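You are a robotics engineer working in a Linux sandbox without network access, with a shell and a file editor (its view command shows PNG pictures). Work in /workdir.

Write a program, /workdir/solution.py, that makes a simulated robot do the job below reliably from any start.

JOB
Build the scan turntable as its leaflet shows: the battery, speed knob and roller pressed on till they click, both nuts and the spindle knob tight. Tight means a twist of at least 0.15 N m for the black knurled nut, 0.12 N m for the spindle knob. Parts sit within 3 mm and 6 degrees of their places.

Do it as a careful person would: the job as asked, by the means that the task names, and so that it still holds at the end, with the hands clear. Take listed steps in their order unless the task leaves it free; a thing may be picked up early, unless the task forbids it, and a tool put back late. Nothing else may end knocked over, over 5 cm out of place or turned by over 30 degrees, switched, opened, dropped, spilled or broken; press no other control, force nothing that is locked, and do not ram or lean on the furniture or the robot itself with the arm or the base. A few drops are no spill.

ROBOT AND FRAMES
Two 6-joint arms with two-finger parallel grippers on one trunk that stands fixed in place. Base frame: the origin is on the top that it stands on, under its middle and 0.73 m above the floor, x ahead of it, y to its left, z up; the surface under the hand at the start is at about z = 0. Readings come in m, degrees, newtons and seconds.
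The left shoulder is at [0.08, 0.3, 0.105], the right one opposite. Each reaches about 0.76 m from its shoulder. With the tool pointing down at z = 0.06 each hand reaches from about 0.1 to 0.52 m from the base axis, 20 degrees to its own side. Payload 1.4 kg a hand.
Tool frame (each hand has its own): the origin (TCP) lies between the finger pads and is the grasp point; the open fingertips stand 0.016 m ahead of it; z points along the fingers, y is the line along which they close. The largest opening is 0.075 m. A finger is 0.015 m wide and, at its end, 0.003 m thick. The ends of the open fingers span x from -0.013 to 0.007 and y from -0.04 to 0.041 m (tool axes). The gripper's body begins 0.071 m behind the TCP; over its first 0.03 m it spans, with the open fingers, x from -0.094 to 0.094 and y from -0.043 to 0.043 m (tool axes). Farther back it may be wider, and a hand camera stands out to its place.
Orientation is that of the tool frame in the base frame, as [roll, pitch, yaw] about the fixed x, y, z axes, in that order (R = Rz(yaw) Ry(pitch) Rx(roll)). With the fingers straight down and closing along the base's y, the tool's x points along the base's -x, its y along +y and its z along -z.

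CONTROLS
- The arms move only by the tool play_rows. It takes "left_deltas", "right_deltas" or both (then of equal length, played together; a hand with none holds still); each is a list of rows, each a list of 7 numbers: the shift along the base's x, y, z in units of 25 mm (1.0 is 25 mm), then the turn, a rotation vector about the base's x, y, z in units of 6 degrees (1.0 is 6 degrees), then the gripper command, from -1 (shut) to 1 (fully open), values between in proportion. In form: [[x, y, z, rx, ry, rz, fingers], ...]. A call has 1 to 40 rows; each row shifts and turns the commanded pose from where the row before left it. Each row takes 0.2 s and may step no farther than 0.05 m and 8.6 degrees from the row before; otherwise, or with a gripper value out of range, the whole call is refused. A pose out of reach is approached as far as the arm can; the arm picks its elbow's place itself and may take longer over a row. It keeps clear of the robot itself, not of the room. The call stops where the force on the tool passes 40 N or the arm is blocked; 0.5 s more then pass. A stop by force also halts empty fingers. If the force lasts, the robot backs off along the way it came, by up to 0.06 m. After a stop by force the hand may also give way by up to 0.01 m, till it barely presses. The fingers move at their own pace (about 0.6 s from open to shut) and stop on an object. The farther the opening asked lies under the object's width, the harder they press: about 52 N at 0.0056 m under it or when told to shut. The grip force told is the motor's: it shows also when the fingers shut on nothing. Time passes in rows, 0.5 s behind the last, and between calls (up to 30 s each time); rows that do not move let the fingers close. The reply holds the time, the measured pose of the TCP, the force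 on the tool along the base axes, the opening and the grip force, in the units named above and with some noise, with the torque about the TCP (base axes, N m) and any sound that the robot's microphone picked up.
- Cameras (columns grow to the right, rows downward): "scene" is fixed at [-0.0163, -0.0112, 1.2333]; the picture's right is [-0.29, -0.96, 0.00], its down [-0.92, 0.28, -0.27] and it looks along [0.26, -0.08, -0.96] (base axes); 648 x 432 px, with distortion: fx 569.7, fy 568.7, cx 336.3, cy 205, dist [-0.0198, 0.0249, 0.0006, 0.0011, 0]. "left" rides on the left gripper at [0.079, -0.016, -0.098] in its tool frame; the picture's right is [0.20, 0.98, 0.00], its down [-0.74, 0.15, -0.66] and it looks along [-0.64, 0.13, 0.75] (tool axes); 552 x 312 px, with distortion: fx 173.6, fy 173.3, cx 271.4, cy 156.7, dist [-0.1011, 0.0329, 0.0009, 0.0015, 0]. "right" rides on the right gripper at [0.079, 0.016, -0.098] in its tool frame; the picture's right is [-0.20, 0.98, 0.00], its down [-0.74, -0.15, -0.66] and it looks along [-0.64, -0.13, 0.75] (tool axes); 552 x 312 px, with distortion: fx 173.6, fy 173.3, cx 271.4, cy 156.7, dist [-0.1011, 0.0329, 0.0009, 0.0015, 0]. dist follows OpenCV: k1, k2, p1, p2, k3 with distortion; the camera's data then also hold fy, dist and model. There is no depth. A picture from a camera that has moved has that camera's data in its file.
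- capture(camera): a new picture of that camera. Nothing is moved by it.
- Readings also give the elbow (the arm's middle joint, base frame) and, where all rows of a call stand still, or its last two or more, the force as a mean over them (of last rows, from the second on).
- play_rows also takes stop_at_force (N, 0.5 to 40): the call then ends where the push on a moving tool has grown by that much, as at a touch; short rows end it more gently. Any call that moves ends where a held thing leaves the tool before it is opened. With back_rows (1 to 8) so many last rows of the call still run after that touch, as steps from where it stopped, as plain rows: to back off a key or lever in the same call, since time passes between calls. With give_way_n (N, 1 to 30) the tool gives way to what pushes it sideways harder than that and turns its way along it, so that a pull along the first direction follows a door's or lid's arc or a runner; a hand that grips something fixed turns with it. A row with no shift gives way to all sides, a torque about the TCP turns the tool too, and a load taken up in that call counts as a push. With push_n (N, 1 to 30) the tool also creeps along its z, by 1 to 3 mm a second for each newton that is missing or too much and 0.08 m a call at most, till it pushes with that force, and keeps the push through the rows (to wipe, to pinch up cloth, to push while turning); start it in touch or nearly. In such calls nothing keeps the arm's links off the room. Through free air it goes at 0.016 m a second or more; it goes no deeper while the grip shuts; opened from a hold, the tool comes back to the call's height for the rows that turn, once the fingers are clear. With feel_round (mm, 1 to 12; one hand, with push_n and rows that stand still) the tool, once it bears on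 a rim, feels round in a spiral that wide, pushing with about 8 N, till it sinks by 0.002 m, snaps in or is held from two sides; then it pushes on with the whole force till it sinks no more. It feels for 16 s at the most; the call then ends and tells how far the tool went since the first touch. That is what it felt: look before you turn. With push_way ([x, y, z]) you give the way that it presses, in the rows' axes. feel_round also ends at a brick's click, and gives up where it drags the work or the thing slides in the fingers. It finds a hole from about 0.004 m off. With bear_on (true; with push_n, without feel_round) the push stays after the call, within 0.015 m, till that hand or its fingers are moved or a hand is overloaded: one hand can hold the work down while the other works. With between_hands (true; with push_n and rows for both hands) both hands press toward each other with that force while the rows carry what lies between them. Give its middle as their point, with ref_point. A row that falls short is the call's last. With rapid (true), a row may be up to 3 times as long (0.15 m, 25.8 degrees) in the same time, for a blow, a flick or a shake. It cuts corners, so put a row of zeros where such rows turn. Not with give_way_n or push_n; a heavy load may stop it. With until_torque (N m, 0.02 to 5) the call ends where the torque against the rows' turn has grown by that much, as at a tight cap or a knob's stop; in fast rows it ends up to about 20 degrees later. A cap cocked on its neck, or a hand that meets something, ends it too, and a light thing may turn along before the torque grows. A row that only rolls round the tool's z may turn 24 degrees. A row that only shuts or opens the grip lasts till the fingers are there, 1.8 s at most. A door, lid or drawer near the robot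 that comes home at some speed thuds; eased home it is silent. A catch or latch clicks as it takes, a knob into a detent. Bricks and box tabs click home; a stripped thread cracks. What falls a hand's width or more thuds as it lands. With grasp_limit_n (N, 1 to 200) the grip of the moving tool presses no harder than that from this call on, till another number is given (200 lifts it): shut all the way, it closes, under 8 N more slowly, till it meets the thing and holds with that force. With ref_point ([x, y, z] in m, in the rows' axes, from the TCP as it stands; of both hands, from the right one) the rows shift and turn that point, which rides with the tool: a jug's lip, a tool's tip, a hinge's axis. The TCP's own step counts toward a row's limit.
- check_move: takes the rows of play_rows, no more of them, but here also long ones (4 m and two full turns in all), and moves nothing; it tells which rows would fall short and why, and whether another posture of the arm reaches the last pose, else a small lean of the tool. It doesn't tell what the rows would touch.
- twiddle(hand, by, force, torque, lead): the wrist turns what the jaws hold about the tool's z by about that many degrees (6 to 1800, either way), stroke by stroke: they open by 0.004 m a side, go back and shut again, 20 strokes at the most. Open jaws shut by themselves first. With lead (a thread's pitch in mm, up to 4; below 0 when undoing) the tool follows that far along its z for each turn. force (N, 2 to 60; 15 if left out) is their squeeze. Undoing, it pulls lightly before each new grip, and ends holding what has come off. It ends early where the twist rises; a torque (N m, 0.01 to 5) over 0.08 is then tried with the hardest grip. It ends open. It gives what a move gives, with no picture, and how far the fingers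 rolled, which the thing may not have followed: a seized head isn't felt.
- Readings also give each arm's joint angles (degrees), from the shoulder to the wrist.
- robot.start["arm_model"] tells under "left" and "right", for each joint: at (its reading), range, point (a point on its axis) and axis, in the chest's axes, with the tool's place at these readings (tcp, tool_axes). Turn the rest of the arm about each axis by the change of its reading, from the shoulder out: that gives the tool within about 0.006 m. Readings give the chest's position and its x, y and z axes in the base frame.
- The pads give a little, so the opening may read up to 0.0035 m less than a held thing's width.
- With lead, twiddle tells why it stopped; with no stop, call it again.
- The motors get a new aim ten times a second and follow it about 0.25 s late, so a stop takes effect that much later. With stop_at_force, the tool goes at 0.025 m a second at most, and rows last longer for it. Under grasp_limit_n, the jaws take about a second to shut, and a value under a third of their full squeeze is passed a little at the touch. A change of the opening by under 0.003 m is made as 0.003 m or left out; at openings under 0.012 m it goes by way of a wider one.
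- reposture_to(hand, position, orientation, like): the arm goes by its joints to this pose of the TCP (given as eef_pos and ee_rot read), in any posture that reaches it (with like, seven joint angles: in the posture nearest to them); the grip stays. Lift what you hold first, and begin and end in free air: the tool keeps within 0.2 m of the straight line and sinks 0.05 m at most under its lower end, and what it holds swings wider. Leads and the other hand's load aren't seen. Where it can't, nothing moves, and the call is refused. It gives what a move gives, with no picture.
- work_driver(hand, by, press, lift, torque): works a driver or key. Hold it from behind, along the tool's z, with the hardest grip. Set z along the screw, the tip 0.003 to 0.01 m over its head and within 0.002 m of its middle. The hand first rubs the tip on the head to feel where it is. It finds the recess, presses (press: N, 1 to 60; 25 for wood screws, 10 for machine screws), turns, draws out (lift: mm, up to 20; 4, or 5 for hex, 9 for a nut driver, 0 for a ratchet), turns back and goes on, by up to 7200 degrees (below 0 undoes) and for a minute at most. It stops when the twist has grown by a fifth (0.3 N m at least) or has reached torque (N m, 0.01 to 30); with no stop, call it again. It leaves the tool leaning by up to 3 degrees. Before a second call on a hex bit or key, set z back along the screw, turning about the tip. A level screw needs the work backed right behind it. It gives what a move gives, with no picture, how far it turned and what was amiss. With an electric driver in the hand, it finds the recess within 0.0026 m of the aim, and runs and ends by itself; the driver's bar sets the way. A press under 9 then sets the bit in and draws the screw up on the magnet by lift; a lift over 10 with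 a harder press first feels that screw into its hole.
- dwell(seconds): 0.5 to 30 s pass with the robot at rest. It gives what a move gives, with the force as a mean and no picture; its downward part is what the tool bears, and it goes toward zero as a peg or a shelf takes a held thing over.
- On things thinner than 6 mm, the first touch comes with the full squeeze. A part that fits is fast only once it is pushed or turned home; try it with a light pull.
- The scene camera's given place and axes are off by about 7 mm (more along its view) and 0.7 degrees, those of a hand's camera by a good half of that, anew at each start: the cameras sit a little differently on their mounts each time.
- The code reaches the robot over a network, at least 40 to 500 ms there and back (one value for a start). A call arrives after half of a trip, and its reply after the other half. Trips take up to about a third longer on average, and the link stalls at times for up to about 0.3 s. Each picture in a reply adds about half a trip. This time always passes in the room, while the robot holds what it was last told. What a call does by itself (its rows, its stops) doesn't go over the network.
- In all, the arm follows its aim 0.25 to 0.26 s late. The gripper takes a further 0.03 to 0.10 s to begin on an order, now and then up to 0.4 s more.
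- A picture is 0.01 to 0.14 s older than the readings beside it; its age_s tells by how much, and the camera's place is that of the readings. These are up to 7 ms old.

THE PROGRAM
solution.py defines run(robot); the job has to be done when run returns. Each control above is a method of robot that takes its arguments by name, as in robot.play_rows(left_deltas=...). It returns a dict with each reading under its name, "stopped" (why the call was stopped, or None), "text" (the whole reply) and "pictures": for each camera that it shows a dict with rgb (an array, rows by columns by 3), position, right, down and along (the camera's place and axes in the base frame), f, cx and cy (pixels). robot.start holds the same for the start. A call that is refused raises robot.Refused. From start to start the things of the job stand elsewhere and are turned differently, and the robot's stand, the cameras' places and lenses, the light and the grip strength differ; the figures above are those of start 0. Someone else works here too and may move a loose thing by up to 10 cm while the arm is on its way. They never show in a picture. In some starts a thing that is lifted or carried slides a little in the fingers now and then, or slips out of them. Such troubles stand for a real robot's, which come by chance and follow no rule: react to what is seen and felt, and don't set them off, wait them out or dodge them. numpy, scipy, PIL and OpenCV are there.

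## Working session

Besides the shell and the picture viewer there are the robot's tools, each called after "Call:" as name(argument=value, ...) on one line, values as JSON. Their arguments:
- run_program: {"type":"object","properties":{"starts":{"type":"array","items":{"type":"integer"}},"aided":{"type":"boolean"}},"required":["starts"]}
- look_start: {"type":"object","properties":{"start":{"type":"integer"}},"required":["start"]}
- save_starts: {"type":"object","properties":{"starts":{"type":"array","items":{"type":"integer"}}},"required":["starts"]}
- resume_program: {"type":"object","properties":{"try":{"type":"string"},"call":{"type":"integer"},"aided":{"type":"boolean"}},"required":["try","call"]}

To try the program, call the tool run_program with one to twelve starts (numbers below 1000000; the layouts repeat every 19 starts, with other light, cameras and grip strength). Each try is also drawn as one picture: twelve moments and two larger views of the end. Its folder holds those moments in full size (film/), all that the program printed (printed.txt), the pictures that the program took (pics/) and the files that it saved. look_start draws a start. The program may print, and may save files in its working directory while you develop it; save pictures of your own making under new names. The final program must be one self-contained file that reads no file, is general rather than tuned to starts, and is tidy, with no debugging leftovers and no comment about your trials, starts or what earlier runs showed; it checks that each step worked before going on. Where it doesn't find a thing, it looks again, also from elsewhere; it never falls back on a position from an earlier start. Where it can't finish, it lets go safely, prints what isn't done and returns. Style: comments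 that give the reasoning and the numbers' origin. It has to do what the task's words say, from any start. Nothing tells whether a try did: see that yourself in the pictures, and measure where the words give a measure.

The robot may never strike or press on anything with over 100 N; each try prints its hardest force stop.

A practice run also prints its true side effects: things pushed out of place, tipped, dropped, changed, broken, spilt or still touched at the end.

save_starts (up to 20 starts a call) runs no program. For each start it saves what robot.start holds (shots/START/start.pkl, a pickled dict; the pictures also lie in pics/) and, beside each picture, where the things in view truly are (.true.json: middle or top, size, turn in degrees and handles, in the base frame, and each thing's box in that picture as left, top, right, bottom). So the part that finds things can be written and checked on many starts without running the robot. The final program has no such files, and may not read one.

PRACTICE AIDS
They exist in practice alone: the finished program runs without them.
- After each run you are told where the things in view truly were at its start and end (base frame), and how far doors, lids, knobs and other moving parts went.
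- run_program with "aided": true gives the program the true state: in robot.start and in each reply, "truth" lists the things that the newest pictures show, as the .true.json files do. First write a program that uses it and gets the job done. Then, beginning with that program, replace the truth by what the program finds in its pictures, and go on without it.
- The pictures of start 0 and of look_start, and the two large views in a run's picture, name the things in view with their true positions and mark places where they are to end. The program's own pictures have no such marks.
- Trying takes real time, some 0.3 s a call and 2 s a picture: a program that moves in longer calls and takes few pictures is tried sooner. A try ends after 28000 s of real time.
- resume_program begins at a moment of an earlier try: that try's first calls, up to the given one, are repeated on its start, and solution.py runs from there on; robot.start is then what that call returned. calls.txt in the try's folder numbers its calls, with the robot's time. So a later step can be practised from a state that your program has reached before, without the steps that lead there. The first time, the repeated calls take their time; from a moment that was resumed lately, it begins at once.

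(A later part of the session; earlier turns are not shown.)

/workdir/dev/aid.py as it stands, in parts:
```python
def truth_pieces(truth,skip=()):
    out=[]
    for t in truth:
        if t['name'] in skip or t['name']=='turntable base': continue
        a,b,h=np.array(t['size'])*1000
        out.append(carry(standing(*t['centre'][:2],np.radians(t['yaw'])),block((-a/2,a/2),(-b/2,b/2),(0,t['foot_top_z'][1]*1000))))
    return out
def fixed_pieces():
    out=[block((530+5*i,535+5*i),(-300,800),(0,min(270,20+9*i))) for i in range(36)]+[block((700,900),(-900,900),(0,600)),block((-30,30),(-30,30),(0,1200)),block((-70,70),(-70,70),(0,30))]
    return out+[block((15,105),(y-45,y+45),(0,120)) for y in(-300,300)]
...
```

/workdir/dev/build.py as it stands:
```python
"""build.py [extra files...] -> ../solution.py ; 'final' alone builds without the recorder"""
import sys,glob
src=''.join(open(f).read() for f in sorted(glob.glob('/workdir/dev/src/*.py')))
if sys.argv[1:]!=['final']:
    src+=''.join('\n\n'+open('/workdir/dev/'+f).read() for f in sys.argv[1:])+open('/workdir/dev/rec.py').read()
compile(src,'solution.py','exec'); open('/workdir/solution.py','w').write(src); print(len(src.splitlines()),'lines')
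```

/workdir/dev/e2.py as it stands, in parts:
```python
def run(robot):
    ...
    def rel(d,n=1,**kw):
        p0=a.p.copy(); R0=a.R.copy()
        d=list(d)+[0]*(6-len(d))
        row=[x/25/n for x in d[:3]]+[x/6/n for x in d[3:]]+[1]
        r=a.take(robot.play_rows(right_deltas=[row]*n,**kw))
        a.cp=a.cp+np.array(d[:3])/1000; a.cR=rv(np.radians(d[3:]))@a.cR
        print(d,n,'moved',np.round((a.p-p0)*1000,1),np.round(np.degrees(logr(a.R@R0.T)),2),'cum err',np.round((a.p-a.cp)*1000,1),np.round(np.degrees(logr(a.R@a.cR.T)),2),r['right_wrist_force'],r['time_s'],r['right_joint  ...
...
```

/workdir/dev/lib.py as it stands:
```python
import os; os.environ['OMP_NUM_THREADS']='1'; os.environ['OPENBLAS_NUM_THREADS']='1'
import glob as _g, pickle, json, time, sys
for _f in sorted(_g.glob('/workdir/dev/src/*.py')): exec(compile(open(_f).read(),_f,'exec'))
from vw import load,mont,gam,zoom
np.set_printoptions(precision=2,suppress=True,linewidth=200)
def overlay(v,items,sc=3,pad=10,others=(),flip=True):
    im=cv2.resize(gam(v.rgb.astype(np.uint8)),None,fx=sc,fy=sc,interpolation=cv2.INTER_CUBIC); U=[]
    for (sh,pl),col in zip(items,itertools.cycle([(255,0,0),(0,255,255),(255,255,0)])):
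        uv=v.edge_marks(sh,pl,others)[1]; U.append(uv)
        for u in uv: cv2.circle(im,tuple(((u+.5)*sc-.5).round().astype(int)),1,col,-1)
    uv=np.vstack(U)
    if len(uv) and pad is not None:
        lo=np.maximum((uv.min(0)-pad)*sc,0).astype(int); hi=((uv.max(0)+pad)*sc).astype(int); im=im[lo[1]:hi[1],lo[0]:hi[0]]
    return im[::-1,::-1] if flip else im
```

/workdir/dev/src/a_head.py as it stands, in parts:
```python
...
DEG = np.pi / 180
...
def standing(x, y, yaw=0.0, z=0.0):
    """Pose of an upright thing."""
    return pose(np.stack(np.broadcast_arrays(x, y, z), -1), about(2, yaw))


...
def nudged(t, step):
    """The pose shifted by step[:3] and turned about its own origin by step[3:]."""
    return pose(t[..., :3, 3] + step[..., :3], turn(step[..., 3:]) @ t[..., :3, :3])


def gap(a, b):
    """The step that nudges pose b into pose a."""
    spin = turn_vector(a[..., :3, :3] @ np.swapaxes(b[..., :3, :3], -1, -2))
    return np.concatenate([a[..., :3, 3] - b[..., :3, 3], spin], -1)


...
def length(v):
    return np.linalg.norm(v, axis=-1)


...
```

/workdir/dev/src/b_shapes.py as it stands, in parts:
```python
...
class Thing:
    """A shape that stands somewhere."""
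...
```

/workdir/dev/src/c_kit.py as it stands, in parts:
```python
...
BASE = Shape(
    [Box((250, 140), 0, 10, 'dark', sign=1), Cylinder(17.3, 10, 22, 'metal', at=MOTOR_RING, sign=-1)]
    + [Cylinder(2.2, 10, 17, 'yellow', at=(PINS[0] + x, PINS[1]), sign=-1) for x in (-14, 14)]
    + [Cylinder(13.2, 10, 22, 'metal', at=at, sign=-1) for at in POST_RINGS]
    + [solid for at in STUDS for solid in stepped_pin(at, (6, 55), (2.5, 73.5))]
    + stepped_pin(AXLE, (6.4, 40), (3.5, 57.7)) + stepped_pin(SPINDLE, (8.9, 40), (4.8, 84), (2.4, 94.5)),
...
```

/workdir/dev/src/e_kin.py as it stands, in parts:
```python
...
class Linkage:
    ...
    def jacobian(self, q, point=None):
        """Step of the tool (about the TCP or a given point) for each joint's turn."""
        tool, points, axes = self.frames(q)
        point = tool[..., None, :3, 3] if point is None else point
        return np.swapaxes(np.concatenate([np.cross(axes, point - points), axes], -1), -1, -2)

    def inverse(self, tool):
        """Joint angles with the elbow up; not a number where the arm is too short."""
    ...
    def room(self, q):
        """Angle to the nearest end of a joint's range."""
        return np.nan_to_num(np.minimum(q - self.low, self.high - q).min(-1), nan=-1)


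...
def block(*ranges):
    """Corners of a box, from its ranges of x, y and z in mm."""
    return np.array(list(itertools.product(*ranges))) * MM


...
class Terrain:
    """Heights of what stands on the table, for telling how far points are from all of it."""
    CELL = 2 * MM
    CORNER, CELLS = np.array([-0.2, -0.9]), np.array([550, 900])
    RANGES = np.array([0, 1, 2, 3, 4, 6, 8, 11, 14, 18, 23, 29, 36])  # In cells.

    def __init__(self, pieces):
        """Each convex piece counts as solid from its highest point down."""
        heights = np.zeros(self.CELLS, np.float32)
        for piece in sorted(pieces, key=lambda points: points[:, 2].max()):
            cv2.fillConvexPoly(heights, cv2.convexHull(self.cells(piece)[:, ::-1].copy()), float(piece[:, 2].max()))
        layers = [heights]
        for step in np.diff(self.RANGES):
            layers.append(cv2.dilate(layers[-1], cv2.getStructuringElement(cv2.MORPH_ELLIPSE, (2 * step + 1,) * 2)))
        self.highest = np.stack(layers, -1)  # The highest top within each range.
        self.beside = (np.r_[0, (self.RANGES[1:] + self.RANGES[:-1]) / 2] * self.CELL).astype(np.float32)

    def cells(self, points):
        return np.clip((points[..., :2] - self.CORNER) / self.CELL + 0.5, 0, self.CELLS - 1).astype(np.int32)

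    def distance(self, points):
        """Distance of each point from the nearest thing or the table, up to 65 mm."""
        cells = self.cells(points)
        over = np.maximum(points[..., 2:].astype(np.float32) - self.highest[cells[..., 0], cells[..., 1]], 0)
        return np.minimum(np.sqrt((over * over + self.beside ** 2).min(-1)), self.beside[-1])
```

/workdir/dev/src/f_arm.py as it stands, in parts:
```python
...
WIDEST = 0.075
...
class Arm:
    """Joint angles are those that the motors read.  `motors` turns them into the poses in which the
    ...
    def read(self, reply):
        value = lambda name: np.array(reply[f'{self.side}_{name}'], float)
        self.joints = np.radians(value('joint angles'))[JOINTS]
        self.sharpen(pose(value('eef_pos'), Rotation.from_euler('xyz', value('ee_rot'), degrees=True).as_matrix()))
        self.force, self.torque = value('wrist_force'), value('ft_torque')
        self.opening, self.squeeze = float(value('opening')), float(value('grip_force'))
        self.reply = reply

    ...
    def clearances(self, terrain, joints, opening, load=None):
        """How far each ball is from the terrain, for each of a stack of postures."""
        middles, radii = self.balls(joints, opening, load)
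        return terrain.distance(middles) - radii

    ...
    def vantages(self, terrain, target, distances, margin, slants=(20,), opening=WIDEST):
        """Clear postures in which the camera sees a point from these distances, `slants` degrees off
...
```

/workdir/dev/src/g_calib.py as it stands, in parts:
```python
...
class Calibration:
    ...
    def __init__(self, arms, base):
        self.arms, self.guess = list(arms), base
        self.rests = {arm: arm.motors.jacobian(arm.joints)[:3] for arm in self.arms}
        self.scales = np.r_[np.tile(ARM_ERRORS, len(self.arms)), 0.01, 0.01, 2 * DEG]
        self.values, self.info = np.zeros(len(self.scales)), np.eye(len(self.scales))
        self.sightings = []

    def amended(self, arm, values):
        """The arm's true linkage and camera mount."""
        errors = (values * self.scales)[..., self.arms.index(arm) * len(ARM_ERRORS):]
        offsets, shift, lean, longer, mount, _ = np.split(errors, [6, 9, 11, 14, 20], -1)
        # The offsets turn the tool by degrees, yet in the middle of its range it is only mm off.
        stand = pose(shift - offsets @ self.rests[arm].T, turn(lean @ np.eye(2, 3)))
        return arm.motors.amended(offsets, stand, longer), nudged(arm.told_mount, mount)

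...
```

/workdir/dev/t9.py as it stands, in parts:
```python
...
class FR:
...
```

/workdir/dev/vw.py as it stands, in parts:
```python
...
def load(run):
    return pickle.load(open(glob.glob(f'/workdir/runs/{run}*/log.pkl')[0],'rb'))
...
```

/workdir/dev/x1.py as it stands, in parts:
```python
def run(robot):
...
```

Call:
run_program(starts=[17,4], aided=true)

```text
start 17: the program ran to its end; ended at 7 s after 3 calls; force stops 0; side effects: none; picture: runs/008_start17/film.png
truly, at the start (base frame, m): turntable base middle [0.411, -0.149, 0.048], turned -90.0 degrees; speed controller middle [0.308, 0.113, 0.016], turned 73.0 degrees; can motor middle [0.489, 0.072, 0.02], turned 13.0 degrees; idler wheel middle [0.239, 0.048, 0.006], turned 179.0 degrees; drum wheel middle [0.284, -0.14, 0.011], turned -24.0 degrees; ball post middle [0.514, -0.06, 0.026], turned 32.0 degrees; ball post middle [0.228, -0.448, 0.026], turned -156.0 degrees; ball post middle [0.254, -0.265, 0.026], turned -17.0 degrees; motor bridge middle [0.404, 0.17, 0.005], turned -50.0 degrees; scan platter middle [0.445, -0.401, 0.011], turned -93.0 degrees; marker peg middle [0.256, -0.21, 0.022], turned 82.0 degrees; marker peg middle [0.178, -0.167, 0.022], turned -138.0 degrees; battery pack middle [0.537, 0.204, 0.01], turned -38.0 degrees; speed knob middle [0.139, -0.24, 0.008], turned -20.0 degrees; drive roller middle [0.196, -0.265, 0.007], turned -54.0 degrees; black knurled nut middle [0.368, 0.015, 0.008], turned -48.0 degrees
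truly, at the end (base frame, m): turntable base middle [0.411, -0.149, 0.048], turned -90.0 degrees; speed controller middle [0.308, 0.113, 0.016], turned 73.0 degrees; can motor middle [0.489, 0.072, 0.02], turned 13.0 degrees; drum wheel middle [0.284, -0.14, 0.011], turned -24.0 degrees; ball post middle [0.514, -0.06, 0.026], turned 32.0 degrees; ball post middle [0.228, -0.448, 0.026], turned -156.0 degrees; ball post middle [0.254, -0.265, 0.026], turned -17.0 degrees; motor bridge middle [0.404, 0.17, 0.005], turned -50.0 degrees; scan platter middle [0.445, -0.401, 0.011], turned -93.0 degrees; marker peg middle [0.256, -0.21, 0.022], turned 82.0 degrees; marker peg middle [0.182, -0.355, 0.022], turned 99.0 degrees; marker peg middle [0.178, -0.167, 0.022], turned -138.0 degrees; battery pack middle [0.537, 0.204, 0.01], turned -38.0 degrees; speed knob middle [0.139, -0.24, 0.008], turned -20.0 degrees; drive roller middle [0.196, -0.265, 0.007], turned -54.0 degrees; black knurled nut middle [0.368, 0.015, 0.008], turned -48.0 degrees
Traceback (most recent call last):
  File "solution.py", line 952, in run
    try: _run(REC)
         ~~~~^^^^^
  File "solution.py", line 909, in run
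    arms,cal,truth=aided_start(robot,('right',))
                   ~~~~~~~~~~~^^^^^^^^^^^^^^^^^^
  File "solution.py", line 897, in aided_start
    q=max(Q,key=lambda q:cal.gain(a,q)); go(a,terrain,q); v=a.look(); seen=cal.expected(a,v.joints)[0]; ok=cal.learn(v)
ValueError: max() iterable argument is empty

wall 2 calls 3 sim 6

start 4: the program ran to its end; ended at 7 s after 3 calls; force stops 0; side effects: none; picture: runs/008_start4/film.png
truly, at the start (base frame, m): turntable base middle [0.407, -0.045, 0.048], turned -90.0 degrees; speed controller middle [0.297, 0.291, 0.016], turned 103.0 degrees; can motor middle [0.305, -0.152, 0.02], turned -147.0 degrees; idler wheel middle [0.535, 0.243, 0.006], turned -38.0 degrees; drum wheel middle [0.377, 0.129, 0.011], turned 12.0 degrees; ball post middle [0.472, -0.354, 0.026], turned 89.0 degrees; ball post middle [0.139, -0.302, 0.026], turned 163.0 degrees; motor bridge middle [0.15, 0.05, 0.005], turned -70.0 degrees; scan platter middle [0.586, -0.337, 0.011], turned 91.0 degrees; marker peg middle [0.265, -0.075, 0.022], turned -26.0 degrees; marker peg middle [0.466, -0.394, 0.022], turned 132.0 degrees; marker peg middle [0.252, 0.057, 0.022], turned 55.0 degrees; battery pack middle [0.438, 0.292, 0.01], turned -19.0 degrees; speed knob middle [0.463, 0.136, 0.008], turned 121.0 degrees; drive roller middle [0.227, 0.197, 0.007], turned 142.0 degrees; black knurled nut middle [0.504, -0.118, 0.008], turned -15.0 degrees
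truly, at the end (base frame, m): turntable base middle [0.407, -0.045, 0.048], turned -90.0 degrees; speed controller middle [0.297, 0.291, 0.016], turned 103.0 degrees; can motor middle [0.305, -0.152, 0.02], turned -147.0 degrees; idler wheel middle [0.535, 0.243, 0.006], turned -38.0 degrees; drum wheel middle [0.377, 0.129, 0.011], turned 12.0 degrees; ball post middle [0.472, -0.354, 0.026], turned 89.0 degrees; ball post middle [0.13, -0.345, 0.026], turned 121.0 degrees; ball post middle [0.139, -0.302, 0.026], turned 163.0 degrees; motor bridge middle [0.15, 0.05, 0.005], turned -70.0 degrees; scan platter middle [0.586, -0.337, 0.011], turned 91.0 degrees; marker peg middle [0.265, -0.075, 0.022], turned -26.0 degrees; marker peg middle [0.466, -0.394, 0.022], turned 132.0 degrees; battery pack middle [0.438, 0.292, 0.01], turned -19.0 degrees; speed knob middle [0.463, 0.136, 0.008], turned 121.0 degrees; black knurled nut middle [0.504, -0.118, 0.008], turned -15.0 degrees; black knurled nut middle [0.478, -0.265, 0.008], turned -127.0 degrees
Traceback (most recent call last):
  File "solution.py", line 952, in run
    try: _run(REC)
         ~~~~^^^^^
  File "solution.py", line 909, in run
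    arms,cal,truth=aided_start(robot,('right',))
                   ~~~~~~~~~~~^^^^^^^^^^^^^^^^^^
  File "solution.py", line 897, in aided_start
    q=max(Q,key=lambda q:cal.gain(a,q)); go(a,terrain,q); v=a.look(); seen=cal.expected(a,v.joints)[0]; ok=cal.learn(v)
ValueError: max() iterable argument is empty

wall 2 calls 3 sim 7
```

```bash
cd /workdir/dev; cat > t13.py <<'E'
from t9 import *
exec(open('aid.py').read())
rb=FR(17); a=Arm(rb,'right'); truth=json.load(open('../shots/17/pics/000_scene.true.json'))['things']
B=standing(.411,-.149,-90*DEG)
t=time.time(); terrain=Terrain(fixed_pieces()+truth_pieces(truth)+Thing(BASE,B).pieces+[block((0,600),(-700,700),(0,55))]); print(time.time()-t)
t=time.time(); Q,C=a.vantages(terrain,B[:3,3]+[0,0,.02],(0.25,.29,.33),-1); print(len(Q),time.time()-t)
c=a.clearances(terrain,Q,WIDEST); print(np.percentile(c.min(1),[10,50,90,100])*1e3,np.bincount(c.argmin(1)).nonzero(),c.shape)
E
python t13.py
```

```text
0.059319496154785156
458 0.022780418395996094
[-9.16 25.   25.   25.  ] (array([  8, 153, 154, 155]),) (458, 163)
```

```bash
cd /workdir/dev; sed -i 's/23, 29, 36\])  # In cells/23, 29, 36, 46])  # In cells/; s/up to 65 mm/up to 82 mm/' src/e_kin.py; cat > mock.py <<'E'
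"""kinematic stand-in, to catch crashes before a real run"""
import sys,pickle,json,numpy as np
sys.path.insert(0,'/workdir'); import importlib; S=importlib.import_module('solution')
class Mock:
    Refused=ValueError
    def __init__(s,st):
        s.start=pickle.load(open(f'/workdir/shots/{st}/start.pkl','rb')); s.truth=json.load(open(f'/workdir/shots/{st}/pics/000_scene.true.json'))['things']; s.r=dict(s.start); s.start['truth']=s.truth
        s.k={d:S.Arm(s,d) for d in('left','right')}; s.T={d:a.tool for d,a in s.k.items()}
    def play_rows(s,**kw):
        for d in s.T:
            for row in kw.get(d+'_deltas',[]):
                st=np.array(row[:6])*np.repeat([.025,6*S.DEG],3); assert S.length(st[:3])<=.05 and S.length(st[3:])<=8.6*S.DEG,row
                s.T[d]=S.nudged(s.T[d],st); s.r[d+'_opening']=(row[6]+1)/2*.075
            T=s.T[d]; s.r[d+'_eef_pos']=T[:3,3]; s.r[d+'_ee_rot']=S.Rotation.from_matrix(T[:3,:3]).as_euler('xyz',degrees=True); s.r[d+'_joint angles']=np.insert(np.degrees(s.k[d].motors.inverse(T)),2,0)
        return dict(s.r,pictures={})
    def capture(s,camera):
        p=dict(s.start['pictures'][camera])
        if camera!='scene':
            C=s.T[camera]@s.k[camera].told_mount; p.update(position=C[:3,3],right=C[:3,0],down=C[:3,1],along=C[:3,2])
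        return dict(pictures={camera:p},truth=s.truth)
if __name__=='__main__':
    import os; os.chdir('/tmp'); S.run(Mock(int(sys.argv[1])))
E
python build.py aid.py x1.py; python mock.py 17 | tail -12
```

```text
954 lines
[5 0] right 0 False [-30.27  39.8  149.95] [ -5.12 156.49 -28.41]
[7 0] right 1 False [-70.35   3.05 226.87] [-44.87 147.31 -18.25]
[9 0] right 2 False [-54.46  23.33 188.46] [-24.83 153.68 -24.83]
[11 0] right 3 False [-22.98  36.76 130.72] [ -3.36 156.88 -28.02]
[13 0] right 4 False [-50.85  39.56 126.18] [119.18  80.97   3.91]
[15 0] right 5 False [-106.27   47.22  157.56] [106.64  97.41  10.15]
[17 0] right 6 False [-52.58  23.48 192.96] [-24.4  153.46 -21.89]
[19 0] right 7 False [-108.21   45.26  151.76] [106.53  97.3    7.63]
[20 0] right off [0. 0. 0. 0. 0. 0.] sh [0. 0. 0.] [0. 0.] ext [0. 0. 0.] mnt [-4.75 -1.74  2.1 ] [-0.37 -0.48 -0.37]
[20 0] base [ 411. -149.] -89.99999999999999 [0.411, -0.149, 0.048] -90.0
wall 5 calls 175 sim 0
```

Call:
run_program(starts=[17,4], aided=true)

```text
start 17: the program ran to its end; ended at 202 s after 175 calls; force stops 0; side effects: none; picture: runs/009_start17/film.png
truly, at the start (base frame, m): turntable base middle [0.411, -0.149, 0.048], turned -90.0 degrees; speed controller middle [0.308, 0.113, 0.016], turned 73.0 degrees; can motor middle [0.489, 0.072, 0.02], turned 13.0 degrees; idler wheel middle [0.239, 0.048, 0.006], turned 179.0 degrees; drum wheel middle [0.284, -0.14, 0.011], turned -24.0 degrees; ball post middle [0.514, -0.06, 0.026], turned 32.0 degrees; ball post middle [0.228, -0.448, 0.026], turned -156.0 degrees; ball post middle [0.254, -0.265, 0.026], turned -17.0 degrees; motor bridge middle [0.404, 0.17, 0.005], turned -50.0 degrees; scan platter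 middle [0.445, -0.401, 0.011], turned -93.0 degrees; marker peg middle [0.256, -0.21, 0.022], turned 82.0 degrees; marker peg middle [0.178, -0.167, 0.022], turned -138.0 degrees; battery pack middle [0.537, 0.204, 0.01], turned -38.0 degrees; speed knob middle [0.139, -0.24, 0.008], turned -20.0 degrees; drive roller middle [0.196, -0.265, 0.007], turned -54.0 degrees; black knurled nut middle [0.368, 0.015, 0.008], turned -48.0 degrees
truly, at the end (base frame, m): turntable base middle [0.411, -0.149, 0.048], turned -90.0 degrees; speed controller middle [0.308, 0.113, 0.016], turned 73.0 degrees; can motor middle [0.489, 0.072, 0.02], turned 13.0 degrees; drum wheel middle [0.284, -0.14, 0.011], turned -24.0 degrees; ball post middle [0.514, -0.06, 0.026], turned 32.0 degrees; ball post middle [0.228, -0.448, 0.026], turned -156.0 degrees; ball post middle [0.254, -0.265, 0.026], turned -17.0 degrees; motor bridge middle [0.404, 0.17, 0.005], turned -50.0 degrees; scan platter middle [0.445, -0.401, 0.011], turned -93.0 degrees; marker peg middle [0.256, -0.21, 0.022], turned 82.0 degrees; marker peg middle [0.182, -0.355, 0.022], turned 99.0 degrees; marker peg middle [0.178, -0.167, 0.022], turned -138.0 degrees; battery pack middle [0.537, 0.204, 0.01], turned -38.0 degrees; speed knob middle [0.139, -0.24, 0.008], turned -20.0 degrees; drive roller middle [0.196, -0.265, 0.007], turned -54.0 degrees; black knurled nut middle [0.368, 0.015, 0.008], turned -48.0 degrees
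[19 46] right 7 True [-0.69  0.69 -0.59] [-0.3  -0.02  0.31]
[20 51] right off [-0.3   0.11  0.36  5.26 -0.71  3.57] sh [  2.75   2.24 -22.11] [-0.44 -0.29] ext [ 0.36  0.11 -3.24] mnt [-4.71 -1.31  2.  ] [-0.18 -0.37 -0.31]
[20 51] base [ 393.82 -162.99] -90.1709872606637 [0.411, -0.149, 0.048] -90.0
wall 82 calls 175 sim 201

start 4: the program ran to its end; ended at 160 s after 175 calls; force stops 0; side effects: none; picture: runs/009_start4/film.png
truly, at the start (base frame, m): turntable base middle [0.407, -0.045, 0.048], turned -90.0 degrees; speed controller middle [0.297, 0.291, 0.016], turned 103.0 degrees; can motor middle [0.305, -0.152, 0.02], turned -147.0 degrees; idler wheel middle [0.535, 0.243, 0.006], turned -38.0 degrees; drum wheel middle [0.377, 0.129, 0.011], turned 12.0 degrees; ball post middle [0.472, -0.354, 0.026], turned 89.0 degrees; ball post middle [0.139, -0.302, 0.026], turned 163.0 degrees; motor bridge middle [0.15, 0.05, 0.005], turned -70.0 degrees; scan platter middle [0.586, -0.337, 0.011], turned 91.0 degrees; marker peg middle [0.265, -0.075, 0.022], turned -26.0 degrees; marker peg middle [0.466, -0.394, 0.022], turned 132.0 degrees; marker peg middle [0.252, 0.057, 0.022], turned 55.0 degrees; battery pack middle [0.438, 0.292, 0.01], turned -19.0 degrees; speed knob middle [0.463, 0.136, 0.008], turned 121.0 degrees; drive roller middle [0.227, 0.197, 0.007], turned 142.0 degrees; black knurled nut middle [0.504, -0.118, 0.008], turned -15.0 degrees
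truly, at the end (base frame, m): turntable base middle [0.407, -0.045, 0.048], turned -90.0 degrees; speed controller middle [0.297, 0.291, 0.016], turned 103.0 degrees; can motor middle [0.305, -0.152, 0.02], turned -147.0 degrees; idler wheel middle [0.535, 0.243, 0.006], turned -38.0 degrees; drum wheel middle [0.377, 0.129, 0.011], turned 12.0 degrees; ball post middle [0.472, -0.354, 0.026], turned 89.0 degrees; ball post middle [0.139, -0.302, 0.026], turned 163.0 degrees; motor bridge middle [0.15, 0.05, 0.005], turned -70.0 degrees; scan platter middle [0.586, -0.337, 0.011], turned 91.0 degrees; marker peg middle [0.265, -0.075, 0.022], turned -26.0 degrees; marker peg middle [0.466, -0.394, 0.022], turned 132.0 degrees; battery pack middle [0.438, 0.292, 0.01], turned -19.0 degrees; speed knob middle [0.463, 0.136, 0.008], turned 121.0 degrees; black knurled nut middle [0.504, -0.118, 0.008], turned -15.0 degrees; black knurled nut middle [0.478, -0.265, 0.008], turned -127.0 degrees; spindle knob middle [0.429, -0.207, 0.008], turned 125.0 degrees
[19 28] right 7 True [-0.34 -0.08 -0.01] [-0.05  0.07  0.02]
[20 32] right off [-0.35  0.24  0.44 -3.21 -2.76 -0.45] sh [ 0.   -2.05 -0.98] [-0.31 -0.39] ext [-1.39  0.55 -1.63] mnt [ 1.23 -5.68 -1.27] [-0.35 -0.52  0.35]
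[20 32] base [406.98 -32.2 ] -89.4769763925257 [0.407, -0.045, 0.048] -90.0
wall 68 calls 175 sim 160
```

```bash
cd /workdir/dev; python - <<'E'
p='/workdir/dev/src/g_calib.py'; s=open(p).read()
s=s.replace("        self.rests = {arm: arm.motors.jacobian(arm.joints)[:3] for arm in self.arms}\n","")
s=s.replace("shift - offsets @ self.rests[arm].T","shift - offsets @ arm.motors.jacobian(arm.motors.zero)[:3].T")
s=s.replace("yet in the middle of its range it is only mm off","yet where it starts it is only mm off")
open(p,'w').write(s)
E
cat >> lib.py <<'E'
def rec(run):
    d=sorted(_g.glob(f'/workdir/runs/{run}*/rec.pkl'))[0]; R=pickle.load(open(d,'rb')); R['dir']=os.path.dirname(d); return R
def pic_of(R,call):
    """picture of the given call (1-based)"""
    name,kw,r,_=R['log'][call-1]; cam=kw['camera']; p=dict(r['pictures'][cam]); p['rgb']=cv2.imread(R['dir']+'/pics/%03d_%s.png'%(call+1,cam))[:,:,::-1]; return p
E
cat > t14.py <<'E'
from lib import *
import matplotlib; matplotlib.use('Agg')
E
python t14.py 2>&1 | tail -1; cat > t14.py <<'E'
from lib import *
for run in('009_start17','009_start4'):
    R=rec(run); N=[n for n in R['notes'] if n['tag']=='touch']
    print([ (n['ok'],*np.round(n['e'][:3]*1e3,1).tolist()) for n in R['notes'] if n['tag']=='cal'])
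    for k in range(5):
        M=N[27*k:27*k+27]; print(run,'tilt',M[0]['tilt'],'dy',M[0]['dy'])
        print(' z ',np.array([n['z'] for n in M])[::2]); print(' tip',np.array([n['tip'][2] for n in M])[::2]*1e3); print(' Fz',np.array([n['F'][2] for n in M])[::2])
        if run.endswith('17') and k in(0,2):
          for n in M[::3]+[M[22]]: print('   ',n['z'],'d',np.degrees(n['aim']-n['q']),'tau',n['J'].T@np.r_[n['F'],n['T']],'xy',(n['tip']-M[0]['tip'])[:2]*1e3)
    E=np.array([n['aim']-n['q'] for n in N]); T=np.array([n['J'].T@np.r_[n['F'],n['T']] for n in N])
    print('kp',[np.round([np.polyfit(E[:,j],T[:,j],1)[0],np.corrcoef(E[:,j],T[:,j])[0,1]],2) for j in range(6)])
print(N[22]['text'])
E
python t14.py
```

```text
ModuleNotFoundError: No module named 'matplotlib'
[(np.True_, 1.4, 21.4, 8.5), (np.True_, 1.6, -10.8, -5.2), (np.True_, -2.9, 1.1, -0.3), (np.True_, 3.9, 4.3, 5.7), (np.True_, 1.6, -0.7, 0.7), (np.True_, -0.5, 0.1, -0.8), (np.True_, 1.7, -0.3, 1.0), (np.True_, -0.7, 0.7, -0.6)]
009_start17 tilt 0 dy 0
 z  [ 10.   8.   6.   4.   2.   0.  -2.  -4.  -6. -10. -16. -25. -10.  10.]
 tip [ 9.1   7.34  5.38  3.68  1.89  0.6   0.31  0.21  0.11 -0.49 -0.79 -1.69  0.27  8.93]
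 Fz [ 1.6  1.4  0.   0.9  0.7  2.9  4.3  6.8  9.5 13.8 17.2 26.4  6.3 -1.3]
    10.0 d [ 0.07  0.53  0.29 -0.35 -0.35 -0.46] tau [ 0.15 -0.34 -0.49 -0.07 -0.09  0.04] xy [0. 0.]
    7.0 d [ 0.    0.59  0.39 -0.61 -0.45 -0.43] tau [-0.03 -0.21 -0.25 -0.01  0.07 -0.02] xy [-0.36  0.28]
    4.0 d [ 0.01  0.77  0.16 -0.65 -0.43 -0.22] tau [-0.21 -0.09  0.02  0.18  0.17 -0.03] xy [-1.27  1.3 ]
    1.0 d [-0.03  0.62  0.57 -0.81 -0.43 -0.26] tau [-0.17 -0.22 -0.37 -0.15  0.14 -0.04] xy [-0.18  0.08]
    -2.0 d [ 0.01  0.95  0.68 -1.16 -0.42 -0.22] tau [-0.37 -0.76 -0.49  0.36  0.27 -0.04] xy [-0.45  0.17]
    -5.0 d [ 0.01  1.26  1.1  -1.87 -0.42 -0.22] tau [-0.2  -1.48 -1.21  0.44  0.15 -0.03] xy [-0.45  0.17]
    -10 d [ 0.01  1.76  1.73 -3.01 -0.42 -0.22] tau [-0.36 -2.66 -2.56  0.51  0.28 -0.05] xy [-0.45  0.17]
    -20 d [ 0.1   2.91  3.01 -5.43 -0.42 -0.13] tau [-0.16 -4.33 -4.69  0.31  0.22  0.03] xy [-0.72 -0.01]
    -10 d [ 0.09  0.66  0.95 -2.03 -0.31 -0.14] tau [ 0.08 -1.28 -1.35  0.1  -0.04  0.03] xy [-0.19 -0.11]
    -25 d [ 0.08  3.58  3.53 -6.62 -0.42 -0.15] tau [-0.26 -5.12 -4.93  0.91  0.27 -0.04] xy [-0.82  0.29]
009_start17 tilt 12 dy 0
 z  [ 10.   8.   6.   4.   2.   0.  -2.  -4.  -6. -10. -16. -25. -10.  10.]
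 tip [ 10.99   9.4    7.09   4.81   3.45   1.15  -0.84  -2.33  -4.99  -9.38 -15.61 -23.59 -13.19   6.03]
 Fz [ 0.   0.2  0.9  2.4  0.6  1.3  0.4  1.2  0.1  0.7  1.4  0.5 -0.6 -0.5]
009_start17 tilt 30 dy 0
 z  [ 10.   8.   6.   4.   2.   0.  -2.  -4.  -6. -10. -16. -25. -10.  10.]
 tip [12.37 10.5   7.21  4.82  2.66  0.86 -0.07 -0.27 -0.37 -0.77 -1.38 -2.42 -0.05  7.13]
 Fz [-0.2  1.   0.7  1.5  0.5  0.9  1.4  4.2  7.6  8.7 13.3 17.6  4.3 -0.9]
    10.0 d [ 0.15  0.46  1.21 -1.17  0.44  0.08] tau [-0.01  0.02 -0.26 -0.2  -0.    0.01] xy [0. 0.]
    7.0 d [ 0.12  0.5   0.91 -1.1   0.42  0.06] tau [-0.29 -0.57 -0.73 -0.36  0.13 -0.06] xy [-1.18  0.81]
    4.0 d [ 0.19  0.36  1.   -0.95  0.46  0.11] tau [ 0.24 -0.59 -0.45 -0.12 -0.1  -0.  ] xy [-0.54  0.  ]
    1.0 d [ 0.08  0.48  0.77 -0.94  0.45  0.11] tau [ 0.03  0.07  0.02  0.02 -0.05  0.04] xy [-1.2   1.18]
    -2.0 d [ 0.13  0.51  1.09 -1.19  0.48  0.15] tau [-0.17 -0.48 -0.3  -0.01  0.04 -0.04] xy [-0.46  0.47]
    -5.0 d [ 0.12  0.78  1.42 -1.79  0.48  0.14] tau [-0.26 -2.36 -1.86 -0.47  0.11 -0.06] xy [-0.46  0.56]
    -10 d [ 0.1   1.26  1.96 -2.81  0.46  0.12] tau [-0.29 -3.14 -1.78 -0.11  0.13 -0.07] xy [-0.47  0.75]
    -20 d [ 0.13  2.47  2.55 -4.31  0.49  0.14] tau [ 0.24 -5.57 -2.9  -0.03 -0.1  -0.02] xy [-0.66  0.7 ]
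    -10 d [ 0.26  0.51  0.47 -1.07  0.51  0.16] tau [ 0.46 -1.41 -0.18  0.4  -0.17  0.04] xy [-1.06 -0.08]
    -25 d [ 0.12  3.06  2.88 -5.13  0.39  0.13] tau [-0.31 -6.32 -3.53 -0.21  0.18 -0.07] xy [-0.84  0.55]
009_start17 tilt 12 dy 80
 z  [ 10.   8.   6.   4.   2.   0.  -2.  -4.  -6. -10. -16. -25. -10.  10.]
 tip [ 8.39  7.83  6.03  4.04  1.31  0.85  0.75  0.55  0.65  0.25 -0.35 -1.44  0.81  8.59]
 Fz [ 1.5  1.5  0.9  0.9  1.2  4.2  4.9  5.9  8.2 11.3 16.1 21.4  5.2 -2.6]
009_start17 tilt 20 dy -60
 z  [ 10.   8.   6.   4.   2.   0.  -2.  -4.  -6. -10. -16. -25. -10.  10.]
 tip [11.45  9.25  6.69  4.84  4.32  1.12 -0.15 -0.35 -0.45 -0.65 -1.38 -2.24  0.14  9.13]
 Fz [ 1.3  0.8  2.   0.3  0.6 -0.3  4.   4.8  5.7  7.3 13.  17.3  3.7 -1.4]
kp [array([13.21,  0.12]), array([-97.92,  -0.85]), array([-74.55,  -0.9 ]), array([-0.88, -0.09]), array([-4.45, -0.26]), array([-2.66, -0.35])]
[(np.True_, 16.3, -11.8, 4.2), (np.True_, -6.5, 5.4, -7.0), (np.True_, 2.3, -0.1, 2.7), (np.True_, -1.6, -1.7, 0.7), (np.True_, -1.1, -0.4, 0.4), (np.True_, -0.3, -0.5, -0.0), (np.True_, -0.4, -0.1, 0.1), (np.True_, -0.3, -0.1, -0.0)]
009_start4 tilt 0 dy 0
 z  [ 10.   8.   6.   4.   2.   0.  -2.  -4.  -6. -10. -16. -25. -10.  10.]
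 tip [68.47 66.97 66.35 65.32 64.27 61.51 60.24 58.64 56.82 52.92 46.37 37.2  53.05 73.35]
 Fz [ 0.8  0.  -0.2  0.9  1.2  1.   1.9  0.6  0.5  1.8  1.2  1.4 -1.3 -1.9]
009_start4 tilt 12 dy 0
 z  [ 10.   8.   6.   4.   2.   0.  -2.  -4.  -6. -10. -16. -25. -10.  10.]
 tip [76.18 74.56 72.8  70.83 68.33 66.1  64.21 62.1  60.13 56.24 49.77 40.76 55.41 73.01]
 Fz [ 0.5  0.1  1.   1.5  1.   0.5  1.6  0.7  1.7  0.7  1.2  0.9 -1.  -0.4]
009_start4 tilt 30 dy 0
 z  [ 10.   8.   6.   4.   2.   0.  -2.  -4.  -6. -10. -16. -25. -10.  10.]
 tip [78.17 76.37 74.99 73.03 70.63 69.33 67.2  65.79 62.99 57.85 52.92 44.42 52.5  72.14]
 Fz [ 0.   1.4  0.8  1.4  1.3  0.1  1.3  0.6  0.5  1.3  0.4  0.5 -1.3 -1.9]
009_start4 tilt 12 dy 80
 z  [ 10.   8.   6.   4.   2.   0.  -2.  -4.  -6. -10. -16. -25. -10.  10.]
 tip [111.93 111.83 110.82 109.05 109.56 109.25 109.19 107.12 105.66 102.58  95.75  86.48  93.2  114.58]
 Fz [ 0.2 -0.4 -0.7 -0.2  1.3  1.   1.2  1.4  1.5  0.8  1.6  1.3 -0.9 -1.6]
009_start4 tilt 20 dy -60
 z  [ 10.   8.   6.   4.   2.   0.  -2.  -4.  -6. -10. -16. -25. -10.  10.]
 tip [138.16 134.71 134.51 134.4  134.54 133.85 133.78 133.68 129.96 129.63 122.8  115.89 132.49 158.21]
 Fz [ 1.2 -0.3 -1.1 -0.3 -0.9  0.2  0.3 -0.2 -0.2  0.   0.   0.4  0.5  0.1]
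kp [array([-0.33, -0.18]), array([-0.14, -0.16]), array([0.16, 0.31]), array([-0.15, -0.42]), array([0.1 , 0.15]), array([0.01, 0.05])]
time_s: 54.2
left_eef_pos: [0.1528, 0.0457, 0.3017]
left_ee_rot: [179.5, 35.1, 109.7]
left_wrist_force: [0.5, -0.5, -0.7]
left_ft_torque: [0.0, 0.02, 0.02]
left_opening: 0.0749
left_grip_force: 0.0
left_joint angles: [70.3, -10.4, 0.0, 75.1, 80.1, 90.5, 0.0]
left_elbow: [0.051, 0.3261, 0.365]
right_eef_pos: [0.3499, -0.3668, 0.0481]
right_ee_rot: [-161.4, -26.7, -67.1]
right_wrist_force: [0.7, -0.5, 1.4]
right_ft_torque: [0.02, 0.09, 0.01]
right_opening: 0.0
right_grip_force: 38.1
right_joint angles: [4.1, -16.7, 0.0, 149.7, 19.5, 107.5, -117.6]
right_elbow: [0.0039, -0.304, 0.3581]
right joints allow a turn about the tool's z of: [250.0, 0.0]
chest position: [-0.0, -0.0001, 0.105]
chest axes: [[1.0, 0.0, 0.0], [0.0, 1.0, 0.0], [0.0, 0.0, 1.0]]
```

```bash
cd /workdir/dev; cat > t15.py <<'E'
from t9 import *
R=rec(sys.argv[1]); rb=FR(0); rb.start=R['start']; A={s:Arm(rb,s) for s in('left','right')}; T={s:a.tool for s,a in A.items()}
for i,(name,kw,r,dt) in enumerate(R['log'][:int(sys.argv[2])]):
    if name!='play_rows': continue
    for s,a in A.items():
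        if s+'_deltas' not in kw: continue
        Q=[]
        for row in kw[s+'_deltas']: T[s]=nudged(T[s],np.array(row[:6])*np.repeat([.025,6*DEG],3)); Q.append(a.motors.inverse(T[s]))
        a.read(r); e=gap(a.tool,T[s]); Q=np.array(Q)
        print(i+1,s,len(Q),'t',r['time_s'],'e',e[:3]*1e3,'q',np.degrees(a.joints).round(),'room %.0f'%np.degrees(a.link.room(Q).min()),r['stopped'],[k for k in r if not k.startswith(('left_','right_','chest')) and k not in('text','time_s','stopped','pictures','truth')])
E
python t15.py 009_start4 23
```

```text
1 left 13 t 3.2 e [ 0.35  1.23 -0.24] q [ 70. -10.  75.  80.  90.   0.] room 2 None ["left joints allow a turn about the tool's z of"]
2 right 13 t 6.6 e [ 2.72 -0.03 -1.74] q [-70. -10.  75.  80.  91.   0.] room 4 None ["right joints allow a turn about the tool's z of"]
4 right 17 t 10.7 e [ 54.01 -45.48  14.66] q [ 60.   8.  91.  76. 130. 101.] room 7 None ['right hand out of reach, approached as far as the arm can', "right joints allow a turn about the tool's z of"]
6 right 22 t 16.4 e [ 53.12 -49.28  10.42] q [ -7.   9.  91.  63.  49. -93.] room 13 None ["right joints allow a turn about the tool's z of"]
8 right 9 t 19.3 e [ 50.51 -52.99  11.77] q [ 48.  11.  87.  61. 120. -81.] room 10 None ["right joints allow a turn about the tool's z of"]
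10 right 22 t 22.8 e [ -1.44 -37.96  18.96] q [ 28.  35.  55.  87.  99. -12.] room 2 None ['right hand out of reach, approached as far as the arm can', "right joints allow a turn about the tool's z of"]
12 right 6 t 24.1 e [ 39.81 -49.86  23.46] q [29. 35. 55. 87. 99. -8.] room 14 None ['right hand out of reach, approached as far as the arm can', "right joints allow a turn about the tool's z of"]
14 right 1 t 25.4 e [ 37.75 -51.72  19.91] q [28. 36. 54. 88. 99. -8.] room 15 None ["right joints allow a turn about the tool's z of"]
16 right 1 t 26.8 e [ 37.9  -50.79  20.4 ] q [29. 36. 54. 88. 99. -8.] room 15 None ["right joints allow a turn about the tool's z of"]
18 right 1 t 28.1 e [ 37.91 -50.85  20.28] q [29. 36. 54. 88. 99. -8.] room 15 None ["right joints allow a turn about the tool's z of"]
20 right 15 t 32.1 e [ 38.12 -48.43  22.86] q [ -43.  -26.  111.   40.  126. -106.] room 7 None ["right joints allow a turn about the tool's z of"]
21 right 11 t 35.0 e [ 62.52 -90.73  54.85] q [   4.  -20.  143.   30.  108. -118.] room 10 None ['right hand out of reach, approached as far as the arm can', "right joints allow a turn about the tool's z of"]
23 right 1 t 36.0 e [ 61.15 -90.84  54.25] q [   4.  -20.  144.   30.  107. -118.] room 33 None ["right joints allow a turn about the tool's z of"]
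```

```bash
cd /workdir/dev; cat > t16.py <<'E'
from t9 import *
R=rec('009_start4'); rb=FR(0); rb.start=R['start']; a=Arm(rb,'right'); T=a.tool
for i in (1,3):
    name,kw,r,dt=R['log'][i]
    for row in kw['right_deltas']:
        T=nudged(T,np.array(row[:6])*np.repeat([.025,6*DEG],3))
        if i==3: print(np.degrees(a.motors.inverse(T)).round(),T[:3,3]*1e3)
print(r['text'])
E
python t16.py | cut -c1-400
```

```text
[-62.  -9.  77.  79.  93.   6.] [ 186.38 -545.74  291.57]
[-53.  -8.  78.  79.  96.  13.] [ 221.71 -529.25  281.11]
[-45.  -7.  79.  79.  98.  19.] [ 254.91 -507.8   270.75]
[-36.  -6.  80.  79. 101.  26.] [ 285.24 -481.7   260.44]
[-28.  -4.  81.  78. 103.  32.] [ 312.03 -451.4   250.19]
[-19.  -3.  82.  78. 106.  39.] [ 334.68 -417.41  239.99]
[-11.  -2.  83.  78. 109.  46.] [ 352.67 -380.35  229.86]
[ -2.  -1.  84.  78. 111.  52.] [ 365.59 -340.88  219.81]
[  6.   1.  85.  77. 114.  59.] [ 373.13 -299.72  209.89]
[ 15.   2.  86.  77. 116.  65.] [ 375.1  -257.64  200.14]
[ 23.   3.  87.  77. 119.  72.] [ 371.4  -215.39  190.6 ]
[ 32.   4.  88.  77. 122.  78.] [ 362.05 -173.73  181.34]
[ 40.   6.  89.  76. 124.  85.] [ 347.15 -133.4   172.43]
[ 49.   7.  90.  76. 127.  92.] [326.91 -95.09 163.92]
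[ 57.   8.  91.  76. 129.  98.] [301.6  -59.47 155.88]
[ 66.   9.  92.  76. 132. 105.] [271.56 -27.19 148.37]
[ 74.  11.  93.  76. 135. 111.] [237.19   1.18 141.44]
time_s: 10.7
left_eef_pos: [0.1535, 0.0456, 0.3016]
left_ee_rot: [179.6, 35.0, 110.0]
left_wrist_force: [0.1, -0.7, 1.6]
left_ft_torque: [0.02, 0.05, 0.0]
left_opening: 0.0749
left_grip_force: 0.0
left_joint angles: [70.2, -10.2, 0.0, 75.0, 80.2, 90.5, 0.1]
left_elbow: [0.0509, 0.325, 0.365]
right_eef_pos: [0.2912, -0.0443, 0.1561]
right_ee_rot: [165.3, 37.4, 132.5]
right_wrist_force: [-0.3, -1.1, -0.1]
right_ft_torque: [0.04, 0.04, 0.01]
right_opening: 0.0749
right_grip_force: 0.0
right_joint angles: [60.0, 8.3, 0.0, 91.4, 75.5, 129.5, 100.8]
right_elbow: [0.0894, -0.25, 0.3659]
right hand out of reach, approached as far as the arm can: row 16 (row 16: the arm would meet the other arm; short by 0.03 m and 3.0 degrees)
right joints allow a turn about the tool's z of: [10.0, 0.0]
chest position: [-0.0, -0.0001, 0.105]
chest axes: [[1.0, 0.0, 0.0], [0.0, 1.0, 0.0], [0.0, 0.0, 1.0]]
```

```bash
cd /workdir/dev; cat > t14.py <<'E'
from lib import *
R=rec('009_start17'); N=[n for n in R['notes'] if n['tag']=='touch']
for k in (0,2,3):
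    M=N[27*k:27*k+27]; print('tilt',M[0]['tilt'],'dy',M[0]['dy'],np.degrees(M[0]['q']).round(),M[0]['tip'])
    for n in M[6:18:3]+M[18:]: print('   ',n['z'],'d',np.degrees(n['aim']-n['q']),'tau',n['J'].T@np.r_[n['F'],n['T']],n['F'],n['T'])
print(N[27]['tip'])
E
python t14.py
```

```text
tilt 0 dy 0 [-54.  -2. 129.  48.  92.  -2.] [ 0.18 -0.48  0.01]
    4.0 d [ 0.01  0.77  0.16 -0.65 -0.43 -0.22] tau [-0.21 -0.09  0.02  0.18  0.17 -0.03] [-1.  -0.2  0.9] [ 0.04  0.04 -0.01]
    1.0 d [-0.03  0.62  0.57 -0.81 -0.43 -0.26] tau [-0.17 -0.22 -0.37 -0.15  0.14 -0.04] [-0.3 -0.9  0.7] [-0.03 -0.01  0.  ]
    -2.0 d [ 0.01  0.95  0.68 -1.16 -0.42 -0.22] tau [-0.37 -0.76 -0.49  0.36  0.27 -0.04] [-1.9  0.   4.3] [ 0.01 -0.02 -0.03]
    -5.0 d [ 0.01  1.26  1.1  -1.87 -0.42 -0.22] tau [-0.2  -1.48 -1.21  0.44  0.15 -0.03] [-1.4  0.5  7.8] [ 0.   -0.06 -0.01]
    -10 d [ 0.01  1.76  1.73 -3.01 -0.42 -0.22] tau [-0.36 -2.66 -2.56  0.51  0.28 -0.05] [-1.6 -0.3 13.8] [ 0.06 -0.03 -0.03]
    -13 d [ 0.03  2.13  2.14 -3.79 -0.42 -0.2 ] tau [-0.18 -3.05 -3.04  0.51  0.17  0.  ] [-0.7  0.  15.8] [ 0.07  0.01 -0.05]
    -16 d [ 0.    2.47  2.51 -4.49 -0.43 -0.23] tau [-0.47 -3.41 -3.47  0.42  0.39 -0.07] [-1.7 -1.  17.2] [ 0.03 -0.05 -0.04]
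    -20 d [ 0.1   2.91  3.01 -5.43 -0.42 -0.13] tau [-0.16 -4.33 -4.69  0.31  0.22  0.03] [ 0.2 -0.9 21.6] [ 0.03  0.03 -0.08]
    -25 d [ 0.08  3.58  3.53 -6.62 -0.42 -0.15] tau [-0.26 -5.12 -4.93  0.91  0.27 -0.04] [-1.6  0.5 26.4] [ 0.05 -0.06 -0.03]
    -20 d [ 0.34  1.86  2.17 -4.45 -0.3   0.01] tau [-0.31 -2.96 -3.09  0.27  0.26 -0.02] [-0.9 -0.8 14.7] [ 0.01 -0.05 -0.05]
    -10 d [ 0.09  0.66  0.95 -2.03 -0.31 -0.14] tau [ 0.08 -1.28 -1.35  0.1  -0.04  0.03] [0.4 0.2 6.3] [-0.01 -0.02 -0.02]
    0 d [ 0.04 -0.41 -0.42  0.21 -0.33 -0.19] tau [-0.11  0.21  0.29  0.04  0.09 -0.03] [-0.6 -0.1 -1. ] [-0.01  0.    0.01]
    10 d [-0.02 -0.82 -0.57  0.57 -0.34 -0.25] tau [-0.26  0.26  0.36  0.02  0.21 -0.04] [-1.1 -0.4 -1.3] [-0.04  0.01 -0.01]
tilt 30 dy 0 [-28.  15. 112.  18.  92.  -2.] [ 0.42 -0.51  0.01]
    4.0 d [ 0.19  0.36  1.   -0.95  0.46  0.11] tau [ 0.24 -0.59 -0.45 -0.12 -0.1  -0.  ] [0.1 0.5 1.5] [0.01 0.   0.03]
    1.0 d [ 0.08  0.48  0.77 -0.94  0.45  0.11] tau [ 0.03  0.07  0.02  0.02 -0.05  0.04] [ 0.2  0.  -0.1] [ 0.06  0.02 -0.01]
    -2.0 d [ 0.13  0.51  1.09 -1.19  0.48  0.15] tau [-0.17 -0.48 -0.3  -0.01  0.04 -0.04] [-0.5 -0.3  1.4] [0.06 0.04 0.04]
    -5.0 d [ 0.12  0.78  1.42 -1.79  0.48  0.14] tau [-0.26 -2.36 -1.86 -0.47  0.11 -0.06] [-0.5 -0.5  6.2] [0.07 0.1  0.03]
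    -10 d [ 0.1   1.26  1.96 -2.81  0.46  0.12] tau [-0.29 -3.14 -1.78 -0.11  0.13 -0.07] [-2.9  0.7  8.7] [0.09 0.11 0.04]
    -13 d [ 0.11  1.7   2.03 -3.13  0.48  0.13] tau [-0.28 -4.22 -2.59 -0.3   0.15 -0.11] [-3.2  0.8 11.6] [0.09 0.17 0.07]
    -16 d [ 0.13  2.03  2.22 -3.54  0.49  0.14] tau [-0.51 -4.79 -2.75 -0.2   0.23 -0.1 ] [-4.4  0.9 13.3] [0.13 0.18 0.05]
    -20 d [ 0.13  2.47  2.55 -4.31  0.49  0.14] tau [ 0.24 -5.57 -2.9  -0.03 -0.1  -0.02] [-5.2  3.3 15.6] [0.18 0.16 0.07]
    -25 d [ 0.12  3.06  2.88 -5.13  0.39  0.13] tau [-0.31 -6.32 -3.53 -0.21  0.18 -0.07] [-5.7  2.2 17.6] [0.16 0.23 0.03]
    -20 d [ 0.27  1.45  1.54 -3.09  0.52  0.17] tau [ 0.12 -3.39 -1.71  0.03  0.03 -0.  ] [-3.3  2.2  9.6] [ 0.05  0.16 -0.02]
    -10 d [ 0.26  0.51  0.47 -1.07  0.51  0.16] tau [ 0.46 -1.41 -0.18  0.4  -0.17  0.04] [-2.7  2.7  4.3] [0.03 0.03 0.01]
    0 d [ 0.31 -0.41 -0.2   0.02  0.53  0.21] tau [-0.08  0.72  1.04  0.49  0.04 -0.03] [-1.6  0.6 -1.6] [-0.04 -0.03  0.02]
    10 d [ 0.32 -1.16 -0.2   0.16  0.56  0.15] tau [-0.27  0.37  0.55  0.25  0.09 -0.01] [-1.1 -0.1 -0.9] [-0.01 -0.05 -0.01]
tilt 12 dy 80 [-50.   8. 117.  47.  79. -80.] [ 0.24 -0.55  0.01]
    4.0 d [ 0.09  0.11  1.03 -0.93 -0.33  0.09] tau [ 0.21 -0.34 -0.68 -0.33 -0.11 -0.05] [ 1.4 -0.7  0.9] [0.04 0.02 0.  ]
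    1.0 d [ 0.2   0.11  1.04 -0.94 -0.33  0.11] tau [ 0.38 -0.54 -1.13 -0.61 -0.16 -0.07] [ 2.5 -1.1  1.2] [-0.01  0.04 -0.03]
    -2.0 d [ 0.15  0.36  1.42 -1.56 -0.33  0.06] tau [ 0.14 -1.38 -1.16 -0.04  0.01  0.  ] [0.3 0.4 4.9] [ 0.02  0.07 -0.01]
    -5.0 d [ 0.13  0.62  1.81 -2.23 -0.32  0.14] tau [-0.06 -2.34 -2.05 -0.11  0.12 -0.02] [-0.1 -0.2  8.3] [0.09 0.08 0.  ]
    -10 d [ 0.14  1.06  2.48 -3.34 -0.32  0.15] tau [-0.07 -3.11 -2.29  0.18  0.16  0.02] [-1.1  1.  11.3] [0.08 0.08 0.01]
    -13 d [ 0.09  1.35  2.78 -3.91 -0.33  0.1 ] tau [-0.02 -3.7  -3.2  -0.19  0.16 -0.05] [-0.1 -0.1 13. ] [0.11 0.1  0.02]
    -16 d [ 0.09  1.65  3.16 -4.6  -0.33  0.1 ] tau [-0.09 -4.5  -3.62  0.01  0.2   0.01] [-0.8  0.6 16.1] [ 0.14  0.12 -0.01]
    -20 d [ 0.03  2.41  3.17 -4.96 -0.29  0.04] tau [-0.02 -5.2  -4.27 -0.06  0.22 -0.05] [-0.7  0.6 18.6] [0.16 0.16 0.04]
    -25 d [ 0.02  3.07  3.52 -5.71 -0.37 -0.31] tau [ 0.13 -5.92 -4.67  0.1   0.17 -0.01] [-0.9  1.6 21.4] [0.19 0.18 0.04]
    -20 d [ 0.06  1.44  2.25 -3.79 -0.27 -0.28] tau [-0.21 -3.2  -2.46  0.15  0.26  0.05] [-1.2  0.6 11.8] [ 0.11  0.16 -0.03]
    -10 d [ 0.13  0.57  0.9  -1.49 -0.27 -0.23] tau [ 0.23 -1.44 -0.99  0.11 -0.08  0.05] [0.  1.3 5.2] [ 0.01  0.02 -0.02]
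    0 d [-0.09 -0.35 -0.22 -0.23 -0.37 -0.37] tau [-0.1   0.44  0.15 -0.18  0.04  0.  ] [ 0.4 -0.8 -1.8] [-0.02  0.   -0.04]
    10 d [-0.06 -0.98 -0.36  0.25 -0.33 -0.38] tau [ 0.11  0.77  0.93  0.23 -0.08  0.05] [-0.3  1.  -2.6] [-0.06 -0.03 -0.01]
[ 0.33 -0.59  0.01]
```

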